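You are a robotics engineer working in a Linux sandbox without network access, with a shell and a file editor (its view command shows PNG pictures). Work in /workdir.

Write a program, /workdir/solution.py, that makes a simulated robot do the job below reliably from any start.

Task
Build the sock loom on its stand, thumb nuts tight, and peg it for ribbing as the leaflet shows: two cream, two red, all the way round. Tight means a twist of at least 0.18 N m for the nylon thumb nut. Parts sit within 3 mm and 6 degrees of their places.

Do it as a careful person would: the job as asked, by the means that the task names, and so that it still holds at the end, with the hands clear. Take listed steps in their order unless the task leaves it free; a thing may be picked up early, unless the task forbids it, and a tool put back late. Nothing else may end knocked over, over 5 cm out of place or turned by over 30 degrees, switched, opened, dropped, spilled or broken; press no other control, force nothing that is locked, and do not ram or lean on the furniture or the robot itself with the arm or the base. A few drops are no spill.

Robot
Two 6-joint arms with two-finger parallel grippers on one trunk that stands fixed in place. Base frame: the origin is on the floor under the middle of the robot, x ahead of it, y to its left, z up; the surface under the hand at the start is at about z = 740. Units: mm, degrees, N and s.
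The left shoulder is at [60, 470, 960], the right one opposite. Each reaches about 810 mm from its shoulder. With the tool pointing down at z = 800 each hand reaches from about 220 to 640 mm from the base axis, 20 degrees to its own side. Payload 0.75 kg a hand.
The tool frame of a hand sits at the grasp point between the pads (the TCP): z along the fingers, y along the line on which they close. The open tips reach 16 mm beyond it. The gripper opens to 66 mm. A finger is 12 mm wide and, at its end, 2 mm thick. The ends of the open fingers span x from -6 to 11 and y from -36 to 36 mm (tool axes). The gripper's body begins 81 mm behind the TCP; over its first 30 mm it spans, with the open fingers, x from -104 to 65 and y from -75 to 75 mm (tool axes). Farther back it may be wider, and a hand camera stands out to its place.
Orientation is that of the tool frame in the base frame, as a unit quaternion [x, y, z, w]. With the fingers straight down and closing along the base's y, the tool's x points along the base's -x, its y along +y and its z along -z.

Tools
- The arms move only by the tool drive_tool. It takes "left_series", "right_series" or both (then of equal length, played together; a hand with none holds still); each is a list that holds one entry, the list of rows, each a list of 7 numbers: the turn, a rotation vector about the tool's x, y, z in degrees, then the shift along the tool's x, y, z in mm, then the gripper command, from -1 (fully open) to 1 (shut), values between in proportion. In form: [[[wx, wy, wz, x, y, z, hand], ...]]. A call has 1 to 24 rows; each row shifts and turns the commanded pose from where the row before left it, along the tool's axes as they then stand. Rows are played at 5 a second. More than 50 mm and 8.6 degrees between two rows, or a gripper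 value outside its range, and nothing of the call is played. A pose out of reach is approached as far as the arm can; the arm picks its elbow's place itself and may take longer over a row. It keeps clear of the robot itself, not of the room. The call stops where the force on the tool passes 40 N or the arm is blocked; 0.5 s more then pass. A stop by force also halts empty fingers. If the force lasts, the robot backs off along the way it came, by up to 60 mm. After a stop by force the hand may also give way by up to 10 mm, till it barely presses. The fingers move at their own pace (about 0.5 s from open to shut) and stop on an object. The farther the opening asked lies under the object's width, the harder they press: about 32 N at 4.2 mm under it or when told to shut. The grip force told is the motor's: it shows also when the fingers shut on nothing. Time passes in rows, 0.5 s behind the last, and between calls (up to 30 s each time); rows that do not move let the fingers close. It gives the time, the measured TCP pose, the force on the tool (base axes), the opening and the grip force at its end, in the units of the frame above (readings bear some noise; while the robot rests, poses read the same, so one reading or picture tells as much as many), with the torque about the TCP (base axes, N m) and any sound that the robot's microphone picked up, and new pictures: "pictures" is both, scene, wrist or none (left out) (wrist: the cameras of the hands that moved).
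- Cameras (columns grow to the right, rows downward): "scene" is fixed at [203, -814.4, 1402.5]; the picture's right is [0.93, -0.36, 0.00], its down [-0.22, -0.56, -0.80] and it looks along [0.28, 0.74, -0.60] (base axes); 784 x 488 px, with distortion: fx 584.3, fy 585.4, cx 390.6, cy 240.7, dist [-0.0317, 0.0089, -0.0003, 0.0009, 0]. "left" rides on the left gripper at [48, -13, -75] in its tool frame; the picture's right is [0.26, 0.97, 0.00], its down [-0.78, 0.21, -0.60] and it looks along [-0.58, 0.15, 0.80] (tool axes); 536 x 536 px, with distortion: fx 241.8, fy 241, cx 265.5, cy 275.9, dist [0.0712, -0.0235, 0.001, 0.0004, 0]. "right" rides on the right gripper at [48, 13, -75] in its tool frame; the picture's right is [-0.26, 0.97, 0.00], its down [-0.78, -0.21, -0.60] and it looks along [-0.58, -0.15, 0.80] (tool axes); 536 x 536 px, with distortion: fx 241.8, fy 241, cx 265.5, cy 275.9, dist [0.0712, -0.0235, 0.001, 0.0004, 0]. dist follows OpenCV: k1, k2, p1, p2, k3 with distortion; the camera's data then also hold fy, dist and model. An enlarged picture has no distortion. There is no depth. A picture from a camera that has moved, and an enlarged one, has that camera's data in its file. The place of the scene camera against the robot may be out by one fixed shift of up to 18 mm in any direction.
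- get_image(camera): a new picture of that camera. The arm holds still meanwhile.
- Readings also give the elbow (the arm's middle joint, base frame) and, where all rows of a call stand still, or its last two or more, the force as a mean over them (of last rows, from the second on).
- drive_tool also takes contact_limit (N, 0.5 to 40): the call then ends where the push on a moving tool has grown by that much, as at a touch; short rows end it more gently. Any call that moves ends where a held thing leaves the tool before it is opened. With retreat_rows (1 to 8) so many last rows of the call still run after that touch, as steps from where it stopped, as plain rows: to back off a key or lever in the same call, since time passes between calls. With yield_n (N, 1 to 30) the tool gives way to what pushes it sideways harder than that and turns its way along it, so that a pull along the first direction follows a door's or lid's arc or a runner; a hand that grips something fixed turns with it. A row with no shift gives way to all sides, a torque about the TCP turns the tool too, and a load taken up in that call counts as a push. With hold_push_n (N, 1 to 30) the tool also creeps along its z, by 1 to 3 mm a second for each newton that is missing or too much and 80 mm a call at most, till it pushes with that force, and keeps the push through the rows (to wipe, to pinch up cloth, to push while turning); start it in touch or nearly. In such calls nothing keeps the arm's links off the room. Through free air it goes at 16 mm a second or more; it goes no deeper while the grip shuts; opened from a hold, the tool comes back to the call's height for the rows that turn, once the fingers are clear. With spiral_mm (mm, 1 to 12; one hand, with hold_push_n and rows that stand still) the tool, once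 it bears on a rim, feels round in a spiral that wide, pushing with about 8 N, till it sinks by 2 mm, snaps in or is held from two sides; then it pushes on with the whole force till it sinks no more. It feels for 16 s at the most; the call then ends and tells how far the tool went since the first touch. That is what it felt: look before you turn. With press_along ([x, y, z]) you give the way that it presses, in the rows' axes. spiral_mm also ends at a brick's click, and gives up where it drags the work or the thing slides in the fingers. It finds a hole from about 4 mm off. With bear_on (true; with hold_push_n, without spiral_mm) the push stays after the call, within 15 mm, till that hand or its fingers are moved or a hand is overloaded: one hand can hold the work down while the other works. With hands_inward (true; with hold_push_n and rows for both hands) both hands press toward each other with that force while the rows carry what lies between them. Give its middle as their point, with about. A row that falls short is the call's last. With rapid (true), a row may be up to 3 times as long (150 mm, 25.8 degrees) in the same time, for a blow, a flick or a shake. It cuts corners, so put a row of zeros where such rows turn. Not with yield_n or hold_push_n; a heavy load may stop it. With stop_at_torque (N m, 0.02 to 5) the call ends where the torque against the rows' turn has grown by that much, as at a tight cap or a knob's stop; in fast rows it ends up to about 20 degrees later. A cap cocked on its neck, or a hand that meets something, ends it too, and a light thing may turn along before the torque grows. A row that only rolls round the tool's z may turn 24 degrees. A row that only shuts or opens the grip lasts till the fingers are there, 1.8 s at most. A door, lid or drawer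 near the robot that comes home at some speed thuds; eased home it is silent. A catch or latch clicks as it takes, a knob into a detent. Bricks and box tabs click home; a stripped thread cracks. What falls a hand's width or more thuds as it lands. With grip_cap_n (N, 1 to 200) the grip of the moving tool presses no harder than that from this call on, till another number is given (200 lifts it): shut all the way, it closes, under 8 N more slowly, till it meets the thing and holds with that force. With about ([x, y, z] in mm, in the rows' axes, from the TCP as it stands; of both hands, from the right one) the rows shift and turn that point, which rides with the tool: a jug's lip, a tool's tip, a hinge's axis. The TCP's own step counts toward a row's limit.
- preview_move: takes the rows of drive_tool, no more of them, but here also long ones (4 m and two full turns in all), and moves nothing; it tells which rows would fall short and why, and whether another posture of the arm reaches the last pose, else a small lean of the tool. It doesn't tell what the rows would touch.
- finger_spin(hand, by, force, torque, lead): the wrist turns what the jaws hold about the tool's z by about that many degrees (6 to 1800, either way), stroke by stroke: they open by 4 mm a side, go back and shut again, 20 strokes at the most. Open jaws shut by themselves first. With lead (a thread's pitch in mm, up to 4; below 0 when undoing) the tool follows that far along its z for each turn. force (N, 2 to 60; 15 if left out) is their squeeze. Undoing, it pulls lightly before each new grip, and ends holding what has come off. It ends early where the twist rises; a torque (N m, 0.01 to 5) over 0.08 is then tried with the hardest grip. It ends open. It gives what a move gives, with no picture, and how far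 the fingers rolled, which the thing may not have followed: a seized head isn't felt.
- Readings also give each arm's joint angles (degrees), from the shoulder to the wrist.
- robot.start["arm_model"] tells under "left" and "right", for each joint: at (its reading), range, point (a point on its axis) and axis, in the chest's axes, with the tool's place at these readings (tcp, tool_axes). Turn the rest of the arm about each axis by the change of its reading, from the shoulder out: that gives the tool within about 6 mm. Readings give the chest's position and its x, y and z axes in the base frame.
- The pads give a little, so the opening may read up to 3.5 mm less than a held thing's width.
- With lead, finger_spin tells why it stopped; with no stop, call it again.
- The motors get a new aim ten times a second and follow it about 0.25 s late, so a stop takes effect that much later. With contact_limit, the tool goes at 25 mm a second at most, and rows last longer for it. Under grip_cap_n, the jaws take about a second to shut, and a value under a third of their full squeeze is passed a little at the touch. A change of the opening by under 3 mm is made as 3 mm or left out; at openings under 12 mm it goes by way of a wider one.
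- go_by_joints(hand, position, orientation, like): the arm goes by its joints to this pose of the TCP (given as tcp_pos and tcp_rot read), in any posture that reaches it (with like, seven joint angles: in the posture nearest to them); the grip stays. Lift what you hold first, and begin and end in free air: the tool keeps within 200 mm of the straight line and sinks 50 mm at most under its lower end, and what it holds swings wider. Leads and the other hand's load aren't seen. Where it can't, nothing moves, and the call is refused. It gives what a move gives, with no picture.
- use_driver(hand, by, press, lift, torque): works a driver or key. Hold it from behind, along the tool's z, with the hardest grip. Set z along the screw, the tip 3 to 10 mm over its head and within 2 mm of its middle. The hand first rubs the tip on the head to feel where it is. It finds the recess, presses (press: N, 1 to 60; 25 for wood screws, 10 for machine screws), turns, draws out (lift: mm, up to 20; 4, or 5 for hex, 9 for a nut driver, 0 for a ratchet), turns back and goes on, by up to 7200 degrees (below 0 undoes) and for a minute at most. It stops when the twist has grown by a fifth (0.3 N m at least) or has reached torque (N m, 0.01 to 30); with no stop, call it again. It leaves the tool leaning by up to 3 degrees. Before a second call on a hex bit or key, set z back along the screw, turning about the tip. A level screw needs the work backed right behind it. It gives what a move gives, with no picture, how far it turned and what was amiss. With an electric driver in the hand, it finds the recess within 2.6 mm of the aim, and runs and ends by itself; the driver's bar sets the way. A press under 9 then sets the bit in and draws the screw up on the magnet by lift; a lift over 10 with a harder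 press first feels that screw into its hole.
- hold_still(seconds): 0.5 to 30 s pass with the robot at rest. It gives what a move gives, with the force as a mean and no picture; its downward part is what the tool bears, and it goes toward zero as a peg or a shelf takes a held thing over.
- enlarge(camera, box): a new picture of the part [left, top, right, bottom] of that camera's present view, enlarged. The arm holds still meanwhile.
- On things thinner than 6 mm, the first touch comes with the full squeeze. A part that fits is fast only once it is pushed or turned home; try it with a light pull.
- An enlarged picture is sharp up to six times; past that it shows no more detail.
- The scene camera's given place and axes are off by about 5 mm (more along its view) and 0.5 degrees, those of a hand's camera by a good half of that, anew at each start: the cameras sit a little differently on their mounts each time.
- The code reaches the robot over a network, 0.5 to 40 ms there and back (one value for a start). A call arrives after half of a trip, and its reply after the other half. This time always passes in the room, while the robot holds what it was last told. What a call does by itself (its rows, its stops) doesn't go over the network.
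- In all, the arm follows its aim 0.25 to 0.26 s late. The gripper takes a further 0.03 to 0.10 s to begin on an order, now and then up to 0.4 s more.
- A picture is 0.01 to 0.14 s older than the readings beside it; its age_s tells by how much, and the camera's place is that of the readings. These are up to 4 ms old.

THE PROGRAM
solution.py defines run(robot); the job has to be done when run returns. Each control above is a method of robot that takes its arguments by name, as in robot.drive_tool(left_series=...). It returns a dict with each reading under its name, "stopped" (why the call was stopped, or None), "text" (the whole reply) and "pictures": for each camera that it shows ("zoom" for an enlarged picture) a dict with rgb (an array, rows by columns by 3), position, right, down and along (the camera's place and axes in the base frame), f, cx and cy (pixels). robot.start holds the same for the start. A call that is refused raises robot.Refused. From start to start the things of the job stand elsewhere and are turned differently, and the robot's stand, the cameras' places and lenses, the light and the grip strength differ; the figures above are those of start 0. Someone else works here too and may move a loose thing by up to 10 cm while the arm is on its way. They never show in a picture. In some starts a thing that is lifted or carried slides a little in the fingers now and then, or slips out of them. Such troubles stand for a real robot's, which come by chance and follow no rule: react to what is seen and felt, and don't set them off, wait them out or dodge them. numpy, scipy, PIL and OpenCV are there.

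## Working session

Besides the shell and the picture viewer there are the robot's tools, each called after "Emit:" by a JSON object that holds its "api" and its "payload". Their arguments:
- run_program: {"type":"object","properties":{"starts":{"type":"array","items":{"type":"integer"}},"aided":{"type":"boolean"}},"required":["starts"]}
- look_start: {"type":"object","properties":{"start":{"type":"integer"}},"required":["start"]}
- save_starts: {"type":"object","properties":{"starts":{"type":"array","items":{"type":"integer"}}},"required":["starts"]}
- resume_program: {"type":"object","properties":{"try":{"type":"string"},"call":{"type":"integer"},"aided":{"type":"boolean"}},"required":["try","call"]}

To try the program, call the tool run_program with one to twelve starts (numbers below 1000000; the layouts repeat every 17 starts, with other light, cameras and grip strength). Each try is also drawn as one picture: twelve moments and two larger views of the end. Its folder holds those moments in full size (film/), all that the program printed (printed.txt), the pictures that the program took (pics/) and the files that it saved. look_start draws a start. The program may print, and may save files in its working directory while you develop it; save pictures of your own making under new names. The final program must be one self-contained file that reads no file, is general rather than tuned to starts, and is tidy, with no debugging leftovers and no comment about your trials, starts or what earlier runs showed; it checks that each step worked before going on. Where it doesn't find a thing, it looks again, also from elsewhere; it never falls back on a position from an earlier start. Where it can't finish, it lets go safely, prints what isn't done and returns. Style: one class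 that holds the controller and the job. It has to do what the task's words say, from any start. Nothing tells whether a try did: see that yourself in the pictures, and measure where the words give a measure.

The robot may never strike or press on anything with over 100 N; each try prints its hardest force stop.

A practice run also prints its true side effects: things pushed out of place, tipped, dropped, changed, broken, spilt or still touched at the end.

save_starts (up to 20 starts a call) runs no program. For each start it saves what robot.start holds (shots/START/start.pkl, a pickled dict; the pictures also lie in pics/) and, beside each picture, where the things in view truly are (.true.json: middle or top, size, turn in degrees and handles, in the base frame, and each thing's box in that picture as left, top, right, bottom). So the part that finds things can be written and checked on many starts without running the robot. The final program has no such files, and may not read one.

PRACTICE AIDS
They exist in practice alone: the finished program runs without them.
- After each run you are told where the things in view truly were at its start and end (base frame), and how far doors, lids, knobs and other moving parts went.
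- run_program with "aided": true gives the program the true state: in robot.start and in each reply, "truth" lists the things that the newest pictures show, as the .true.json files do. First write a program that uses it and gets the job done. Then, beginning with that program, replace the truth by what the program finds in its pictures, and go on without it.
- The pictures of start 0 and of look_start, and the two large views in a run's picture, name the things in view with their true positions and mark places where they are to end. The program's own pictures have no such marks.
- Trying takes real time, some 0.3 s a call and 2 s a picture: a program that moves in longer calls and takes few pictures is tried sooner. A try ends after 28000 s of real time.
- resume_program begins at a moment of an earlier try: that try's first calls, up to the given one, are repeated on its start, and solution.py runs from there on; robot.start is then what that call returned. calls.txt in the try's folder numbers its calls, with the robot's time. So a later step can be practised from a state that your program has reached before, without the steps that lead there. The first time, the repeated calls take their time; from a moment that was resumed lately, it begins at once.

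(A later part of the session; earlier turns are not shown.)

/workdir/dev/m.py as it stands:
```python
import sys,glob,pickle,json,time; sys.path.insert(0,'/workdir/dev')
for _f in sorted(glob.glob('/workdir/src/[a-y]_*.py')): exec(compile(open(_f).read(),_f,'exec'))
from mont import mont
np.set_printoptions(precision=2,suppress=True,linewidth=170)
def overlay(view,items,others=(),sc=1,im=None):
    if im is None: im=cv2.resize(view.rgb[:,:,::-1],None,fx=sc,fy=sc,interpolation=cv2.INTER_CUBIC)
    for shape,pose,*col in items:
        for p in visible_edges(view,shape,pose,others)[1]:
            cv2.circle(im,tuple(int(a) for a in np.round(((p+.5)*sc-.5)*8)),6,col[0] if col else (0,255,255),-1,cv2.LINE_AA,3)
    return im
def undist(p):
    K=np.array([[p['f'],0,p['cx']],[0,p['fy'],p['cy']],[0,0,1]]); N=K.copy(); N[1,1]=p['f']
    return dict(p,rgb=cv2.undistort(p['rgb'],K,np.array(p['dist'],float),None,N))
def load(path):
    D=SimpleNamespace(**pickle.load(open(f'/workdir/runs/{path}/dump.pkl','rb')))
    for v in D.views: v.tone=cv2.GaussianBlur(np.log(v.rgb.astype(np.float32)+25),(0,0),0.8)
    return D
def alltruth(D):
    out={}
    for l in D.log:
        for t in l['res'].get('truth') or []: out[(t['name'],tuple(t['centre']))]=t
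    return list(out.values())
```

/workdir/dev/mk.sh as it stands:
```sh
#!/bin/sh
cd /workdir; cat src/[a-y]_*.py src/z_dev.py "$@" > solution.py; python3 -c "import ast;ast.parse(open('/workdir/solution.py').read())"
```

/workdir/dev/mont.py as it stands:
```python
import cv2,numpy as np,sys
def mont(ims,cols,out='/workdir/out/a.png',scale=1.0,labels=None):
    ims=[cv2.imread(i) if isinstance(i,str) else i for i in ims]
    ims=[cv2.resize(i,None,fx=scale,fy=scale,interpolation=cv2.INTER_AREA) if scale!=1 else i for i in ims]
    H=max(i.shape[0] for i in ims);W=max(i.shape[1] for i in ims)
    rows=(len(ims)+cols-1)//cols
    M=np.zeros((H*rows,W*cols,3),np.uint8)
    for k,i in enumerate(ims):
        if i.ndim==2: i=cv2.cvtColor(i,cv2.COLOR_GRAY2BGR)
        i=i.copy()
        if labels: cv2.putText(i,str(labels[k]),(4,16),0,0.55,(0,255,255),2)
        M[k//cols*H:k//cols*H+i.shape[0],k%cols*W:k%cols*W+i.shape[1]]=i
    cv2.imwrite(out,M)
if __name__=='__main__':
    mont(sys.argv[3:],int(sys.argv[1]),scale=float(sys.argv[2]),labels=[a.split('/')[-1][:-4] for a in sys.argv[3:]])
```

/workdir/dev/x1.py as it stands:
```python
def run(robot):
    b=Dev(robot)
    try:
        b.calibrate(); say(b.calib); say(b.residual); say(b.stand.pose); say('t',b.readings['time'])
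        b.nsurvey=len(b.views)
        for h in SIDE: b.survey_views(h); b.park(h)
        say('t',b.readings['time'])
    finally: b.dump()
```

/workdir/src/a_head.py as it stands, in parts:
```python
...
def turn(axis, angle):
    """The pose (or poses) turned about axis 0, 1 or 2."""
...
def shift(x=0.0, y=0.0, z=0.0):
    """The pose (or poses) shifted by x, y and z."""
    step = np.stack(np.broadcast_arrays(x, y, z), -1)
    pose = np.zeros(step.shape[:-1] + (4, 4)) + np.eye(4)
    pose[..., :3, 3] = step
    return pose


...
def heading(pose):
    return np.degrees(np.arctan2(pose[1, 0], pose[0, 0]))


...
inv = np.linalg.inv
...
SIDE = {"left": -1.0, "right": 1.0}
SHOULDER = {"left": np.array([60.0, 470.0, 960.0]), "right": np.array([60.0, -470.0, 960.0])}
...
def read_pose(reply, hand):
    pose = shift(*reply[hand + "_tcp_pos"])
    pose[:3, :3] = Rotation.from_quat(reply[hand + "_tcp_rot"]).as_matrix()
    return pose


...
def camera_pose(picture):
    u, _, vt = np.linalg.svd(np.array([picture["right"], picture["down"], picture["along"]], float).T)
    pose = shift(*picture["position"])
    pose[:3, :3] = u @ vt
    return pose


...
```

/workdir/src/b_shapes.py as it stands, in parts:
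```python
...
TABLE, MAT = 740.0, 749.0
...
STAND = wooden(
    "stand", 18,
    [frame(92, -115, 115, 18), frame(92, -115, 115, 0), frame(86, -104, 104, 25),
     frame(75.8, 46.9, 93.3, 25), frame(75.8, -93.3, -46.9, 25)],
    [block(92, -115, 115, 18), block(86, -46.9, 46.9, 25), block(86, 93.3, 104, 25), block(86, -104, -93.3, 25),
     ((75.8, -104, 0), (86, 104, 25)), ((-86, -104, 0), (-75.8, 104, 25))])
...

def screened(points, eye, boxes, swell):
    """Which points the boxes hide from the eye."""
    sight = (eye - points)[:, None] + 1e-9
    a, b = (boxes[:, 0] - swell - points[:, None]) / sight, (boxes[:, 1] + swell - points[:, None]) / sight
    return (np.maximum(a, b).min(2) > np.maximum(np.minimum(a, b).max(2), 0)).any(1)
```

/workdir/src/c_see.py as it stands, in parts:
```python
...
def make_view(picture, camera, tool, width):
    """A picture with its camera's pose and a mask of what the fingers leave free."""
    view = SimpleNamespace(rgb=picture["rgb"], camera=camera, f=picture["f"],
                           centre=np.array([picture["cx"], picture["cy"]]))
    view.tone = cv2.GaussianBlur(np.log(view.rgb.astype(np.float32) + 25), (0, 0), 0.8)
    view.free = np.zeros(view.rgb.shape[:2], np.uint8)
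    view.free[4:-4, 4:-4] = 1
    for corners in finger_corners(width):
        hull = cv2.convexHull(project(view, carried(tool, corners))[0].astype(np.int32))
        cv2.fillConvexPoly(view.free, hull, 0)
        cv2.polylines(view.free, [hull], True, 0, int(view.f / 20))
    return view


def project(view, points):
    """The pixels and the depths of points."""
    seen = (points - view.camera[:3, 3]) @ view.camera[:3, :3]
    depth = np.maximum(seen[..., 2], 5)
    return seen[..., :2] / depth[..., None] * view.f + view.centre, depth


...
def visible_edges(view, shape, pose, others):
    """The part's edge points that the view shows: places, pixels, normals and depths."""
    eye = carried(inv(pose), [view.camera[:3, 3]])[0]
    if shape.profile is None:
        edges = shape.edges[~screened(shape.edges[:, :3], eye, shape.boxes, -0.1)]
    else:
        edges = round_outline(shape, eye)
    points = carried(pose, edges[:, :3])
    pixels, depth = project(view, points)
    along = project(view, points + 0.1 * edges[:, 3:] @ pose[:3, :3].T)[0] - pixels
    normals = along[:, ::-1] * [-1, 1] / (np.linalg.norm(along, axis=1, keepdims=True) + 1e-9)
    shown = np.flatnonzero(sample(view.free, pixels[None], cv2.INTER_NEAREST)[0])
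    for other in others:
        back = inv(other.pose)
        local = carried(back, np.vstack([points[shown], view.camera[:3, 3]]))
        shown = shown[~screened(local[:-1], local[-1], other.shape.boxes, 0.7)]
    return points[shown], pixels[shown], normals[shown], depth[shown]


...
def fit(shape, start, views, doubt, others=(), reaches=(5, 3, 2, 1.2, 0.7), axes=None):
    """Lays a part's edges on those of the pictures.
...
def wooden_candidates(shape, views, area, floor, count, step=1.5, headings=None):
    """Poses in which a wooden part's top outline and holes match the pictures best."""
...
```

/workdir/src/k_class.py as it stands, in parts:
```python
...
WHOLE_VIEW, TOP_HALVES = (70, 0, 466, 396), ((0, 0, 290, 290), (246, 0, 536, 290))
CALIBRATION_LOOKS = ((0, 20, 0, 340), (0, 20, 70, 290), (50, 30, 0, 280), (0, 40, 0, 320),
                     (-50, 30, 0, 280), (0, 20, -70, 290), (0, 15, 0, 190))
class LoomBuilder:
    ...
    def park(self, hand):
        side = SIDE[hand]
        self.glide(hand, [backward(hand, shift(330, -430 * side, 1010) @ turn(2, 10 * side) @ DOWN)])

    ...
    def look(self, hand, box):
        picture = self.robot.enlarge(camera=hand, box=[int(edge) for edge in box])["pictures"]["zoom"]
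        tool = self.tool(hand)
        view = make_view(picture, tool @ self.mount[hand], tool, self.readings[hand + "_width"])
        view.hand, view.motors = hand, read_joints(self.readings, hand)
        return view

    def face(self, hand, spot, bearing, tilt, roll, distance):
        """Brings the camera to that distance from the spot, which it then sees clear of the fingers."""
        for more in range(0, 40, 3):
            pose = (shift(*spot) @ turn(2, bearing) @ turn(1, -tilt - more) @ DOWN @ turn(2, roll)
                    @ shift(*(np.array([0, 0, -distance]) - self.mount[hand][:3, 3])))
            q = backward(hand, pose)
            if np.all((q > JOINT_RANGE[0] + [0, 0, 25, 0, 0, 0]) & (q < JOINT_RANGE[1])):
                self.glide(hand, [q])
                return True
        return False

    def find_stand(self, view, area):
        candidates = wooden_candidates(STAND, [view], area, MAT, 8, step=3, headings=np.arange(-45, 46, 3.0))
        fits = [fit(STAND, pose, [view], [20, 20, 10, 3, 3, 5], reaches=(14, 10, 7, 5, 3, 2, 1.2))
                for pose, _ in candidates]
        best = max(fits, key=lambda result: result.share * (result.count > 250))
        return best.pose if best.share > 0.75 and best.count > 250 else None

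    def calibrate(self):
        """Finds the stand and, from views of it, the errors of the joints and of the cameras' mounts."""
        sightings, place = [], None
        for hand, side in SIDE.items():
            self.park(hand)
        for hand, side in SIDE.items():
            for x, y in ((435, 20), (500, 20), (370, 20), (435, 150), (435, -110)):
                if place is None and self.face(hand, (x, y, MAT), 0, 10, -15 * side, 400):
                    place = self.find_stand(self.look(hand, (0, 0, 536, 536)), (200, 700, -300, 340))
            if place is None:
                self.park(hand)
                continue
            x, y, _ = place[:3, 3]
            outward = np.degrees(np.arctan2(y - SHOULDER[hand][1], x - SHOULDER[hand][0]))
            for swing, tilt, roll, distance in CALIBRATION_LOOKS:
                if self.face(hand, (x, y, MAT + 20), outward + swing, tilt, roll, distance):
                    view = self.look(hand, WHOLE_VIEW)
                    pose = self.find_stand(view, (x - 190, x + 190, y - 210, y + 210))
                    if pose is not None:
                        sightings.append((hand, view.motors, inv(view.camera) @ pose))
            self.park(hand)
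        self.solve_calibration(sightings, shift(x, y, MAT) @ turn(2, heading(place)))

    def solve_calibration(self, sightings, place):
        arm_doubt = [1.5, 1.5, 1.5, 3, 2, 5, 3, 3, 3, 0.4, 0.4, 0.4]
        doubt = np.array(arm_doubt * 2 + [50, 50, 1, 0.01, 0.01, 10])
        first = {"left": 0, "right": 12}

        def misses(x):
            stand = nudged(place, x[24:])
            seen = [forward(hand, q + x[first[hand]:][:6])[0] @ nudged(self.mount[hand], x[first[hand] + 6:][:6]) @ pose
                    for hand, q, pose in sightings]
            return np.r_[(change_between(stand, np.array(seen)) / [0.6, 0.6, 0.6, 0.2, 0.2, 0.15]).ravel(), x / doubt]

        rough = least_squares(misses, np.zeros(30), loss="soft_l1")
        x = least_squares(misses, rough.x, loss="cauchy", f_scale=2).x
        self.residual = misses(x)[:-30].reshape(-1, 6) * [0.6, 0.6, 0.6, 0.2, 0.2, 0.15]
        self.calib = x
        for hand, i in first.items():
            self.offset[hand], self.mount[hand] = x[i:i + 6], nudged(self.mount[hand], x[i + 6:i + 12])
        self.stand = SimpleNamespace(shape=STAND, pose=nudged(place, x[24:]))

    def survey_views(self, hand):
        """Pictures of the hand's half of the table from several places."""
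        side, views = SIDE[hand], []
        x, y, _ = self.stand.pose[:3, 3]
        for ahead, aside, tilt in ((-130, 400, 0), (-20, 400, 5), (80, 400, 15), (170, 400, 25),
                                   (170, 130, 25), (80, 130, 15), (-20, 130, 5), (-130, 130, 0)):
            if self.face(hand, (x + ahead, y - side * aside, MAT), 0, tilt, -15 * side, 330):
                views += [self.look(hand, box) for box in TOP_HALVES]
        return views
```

View /workdir/out/a.png

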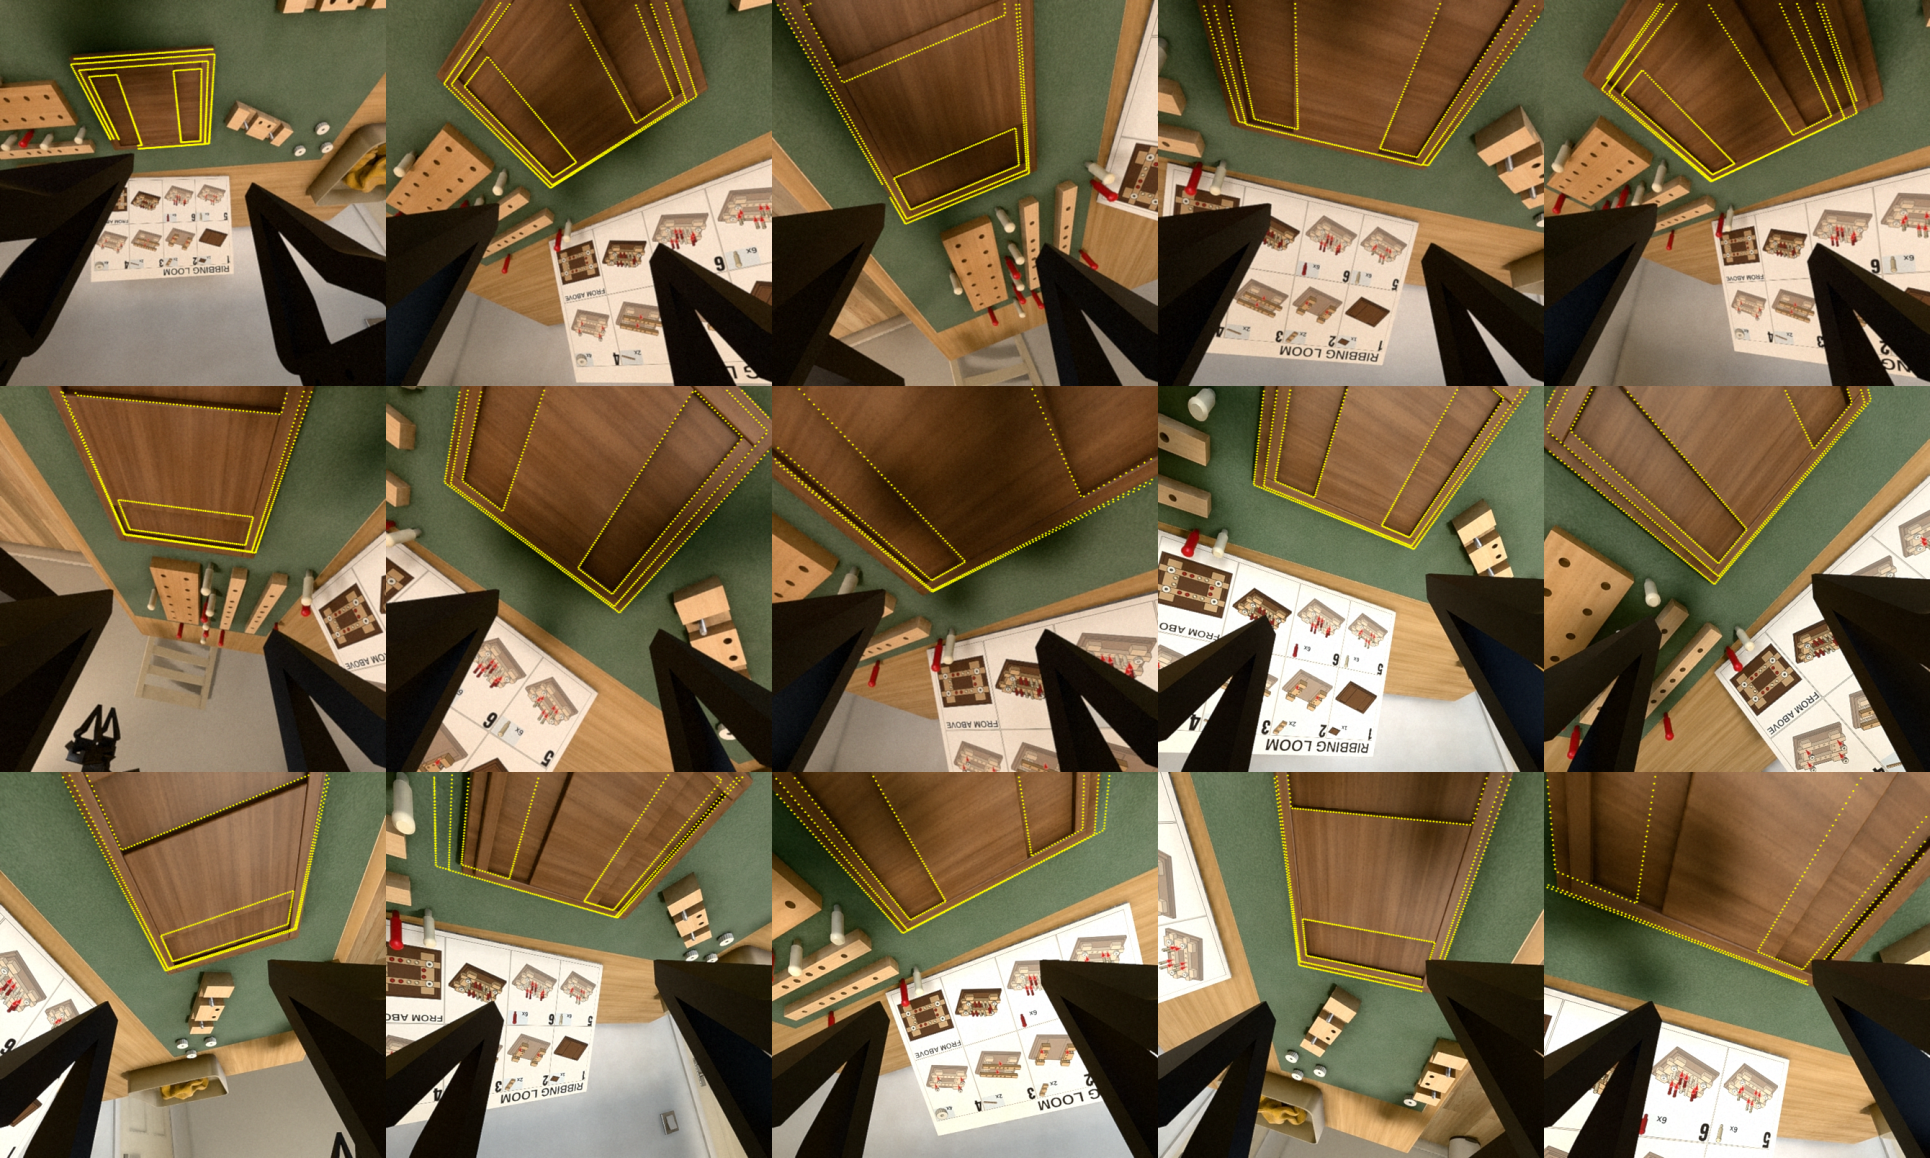

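```bash
cd /workdir; python3 - <<'E'
s=open('src/b_shapes.py').read()
s=s[:s.index('def screened')]+'''def screened(points, eye, boxes, swell, nearest=0.0):
    """Which points the boxes hide from the eye; with nearest far below 0, boxes behind them count too."""
    sight = (eye - points)[:, None] + 1e-9
    a, b = (boxes[:, 0] - swell - points[:, None]) / sight, (boxes[:, 1] + swell - points[:, None]) / sight
    return (np.maximum(a, b).min(2) > np.maximum(np.minimum(a, b).max(2), nearest)).any(1)

'''
open('src/b_shapes.py','w').write(s)
s=open('src/c_see.py').read()
s=s.replace("centre=np.array([picture[\"cx\"], picture[\"cy\"]]))","centre=np.array([picture[\"cx\"], picture[\"cy\"]]), outlines_only=False)")
s=s.replace("shape.boxes, -0.1)]","shape.boxes, -0.1, -9.0 * view.outlines_only)]")
s=s.replace('''def project(view''','''def against_mat(view):
    """The view reduced to what is green and what is not, in which parts show their outlines only."""
    green = 0.3 * np.tanh((view.tone[..., 1] - view.tone[..., 0] + 0.08) / 0.12)
    return SimpleNamespace(**{**vars(view), "tone": np.dstack([green] * 3), "outlines_only": True})


def project(view''')
open('src/c_see.py','w').write(s)
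s=open('src/k_class.py').read()
a=s.index('    def find_stand'); b=s.index('    def solve_calibration')
s=s[:a]+'''    def find_stand(self, view, area):
        """The stand's pose in a view whose camera may be some degrees off, or None."""
        plain, doubt, fits = against_mat(view), [20, 20, 10, 3, 3, 5], []
        for pose, _ in wooden_candidates(STAND, [plain], area, MAT, 5, step=4, headings=np.arange(-45, 46, 3.0)):
            pose = fit(STAND, pose, [plain], doubt, reaches=(25, 20, 15, 10, 6, 3)).pose
            fits.append(fit(STAND, pose, [view], doubt, reaches=(2.5, 2, 1.5, 1, 1)))
        best = max(fits, key=lambda result: result.share * (result.count > 250))
        return best.pose if best.share > 0.75 and best.count > 250 else None

    def calibrate(self):
        """Finds the stand and, from views of it, the errors of the joints and of the cameras' mounts."""
        sightings = []
        for hand in SIDE:
            self.park(hand)
        for hand, side in SIDE.items():
            for x, y in ((435, 20), (500, 20), (370, 20), (435, 150), (435, -110)):
                self.face(hand, (x, y, MAT), 0, 5, -15 * side, 400)
                place = self.find_stand(self.look(hand, (0, 0, 536, 536)), (200, 700, -300, 340))
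                if place is not None:
                    break
            x, y, _ = place[:3, 3]
            outward = np.degrees(np.arctan2(y - SHOULDER[hand][1], x - SHOULDER[hand][0]))
            for swing, tilt, roll, distance in CALIBRATION_LOOKS:
                if self.face(hand, (x, y, MAT + 20), outward + swing, tilt, roll, distance):
                    view = self.look(hand, WHOLE_VIEW)
                    pose = self.find_stand(view, (x - 200, x + 200, y - 220, y + 220))
                    if pose is not None:
                        sightings.append((hand, view.motors, inv(view.camera) @ pose))
            self.park(hand)
        self.solve_calibration(sightings, shift(x, y, MAT) @ turn(2, heading(place)))

'''+s[b:]
s=s.replace('''    def face(self, hand, spot, bearing, tilt, roll, distance):''','''    def face(self, hand, spot, bearing, tilt, roll, distance, low=11):''')
s=s.replace("@ shift(*(np.array([0, 0, -distance]) - self.mount[hand][:3, 3])))","@ shift(*(turn(1, -low)[:3, 2] * -distance - self.mount[hand][:3, 3])))")
s=s.replace("0, tilt, -15 * side, 330):","0, tilt, -15 * side, 330, low=2):")
open('src/k_class.py','w').write(s)
E
sed -i 's/    for v in D.views: v.tone=/    for v in D.views: v.outlines_only=False; v.tone=/' dev/m.py
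cat > dev/b7.py <<'E'
exec(open('/workdir/dev/m.py').read())
for s in (0,8,10,16):
    D=load(f'008_start{s}')
    b=LoomBuilder.__new__(LoomBuilder); ims=[]; S=[]
    st=pickle.load(open(f'shots/{s}/start.pkl','rb')); b.mount={h:inv(read_pose(st,h))@camera_pose(st['pictures'][h]) for h in SIDE}; b.offset={}
    t=time.time()
    for v in D.views[:D.nsurvey]:
        p=b.find_stand(v,(200,700,-300,340))
        if p is not None: S.append((v.hand,v.motors,inv(v.camera)@p)); last=p
        ims.append(overlay(v,[(STAND,p)] if p is not None else []))
    b.solve_calibration(S,shift(*last[:2,3],MAT)); print(s,len(S),time.time()-t); print(b.calib); print(np.sqrt((b.residual**2).mean(0)),abs(b.residual).max(0),b.stand.pose[:3,3],heading(b.stand.pose))
    if s==0: mont(ims,5,scale=.72)
E
python3 dev/b7.py
```

```text
0 14 6.707868814468384
[-0.79  0.68 -1.07  0.17  3.66 -2.67  1.96 -0.06  0.7   0.19  0.32  0.01  2.17  0.49 -0.71 -3.43 -1.19  6.04 -2.75 -0.62 -2.26 -0.29 -0.2   0.03  4.33 17.8  -0.04 -0.
 -0.    1.07]
[0.46 0.4  0.45 0.2  0.21 0.08] [1.48 0.73 1.12 0.54 0.65 0.14] [483.88 -25.07 748.96] 1.0690602747698958
8 15 6.355640172958374
[-0.76 -0.17  0.22  1.5   2.33  0.74 -3.56 -1.51  2.27 -0.2  -0.11  0.03  1.26  0.1  -0.06 -2.45  0.3   2.34  3.36 -1.06 -2.11 -0.07 -0.19  0.04 -4.97 -1.45 -0.8  -0.
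 -0.    0.5 ]
[0.75 0.78 1.   0.26 0.22 0.12] [2.34 1.71 3.3  0.59 0.69 0.31] [428.82 120.83 748.2 ] 0.5018349389641857
10 15 7.269004583358765
[ -0.89  -0.07  -0.23   3.53   0.81  -0.25  -3.71  -0.21   4.17  -0.44  -0.3    0.02  -0.16   0.23  -0.23  -0.69   1.69   1.49  -0.01  -2.47  -1.54  -0.19   0.05   0.04
  -3.03 -11.35  -0.41   0.     0.    -0.12]
[0.77 1.17 1.39 0.24 0.35 0.2 ] [1.85 4.21 4.8  0.44 0.56 0.42] [433.22  16.01 748.59] -0.11543902084111081
16 15 7.945685625076294
[ 0.35  0.24 -0.11 -1.87 -0.42  0.38  4.14 -1.59 -1.36 -0.25 -0.34  0.01  0.85  0.78 -0.99 -1.66 -0.96  0.58 -2.49 -0.83 -4.41 -0.34  0.25  0.01 10.57 10.96 -0.6  -0.
  0.   -0.05]
[1.03 0.72 1.34 0.29 0.2  0.14] [3.68 2.62 4.76 1.03 0.39 0.43] [389.32 -77.45 748.4 ] -0.05055213500269882
```

```bash
cd /workdir; rm -rf runs/008_*/dump.pkl; df -h /workdir | tail -1; dev/mk.sh dev/x1.py
```

```text
/dev/vda        252G  2.0G   80G   3% /
```

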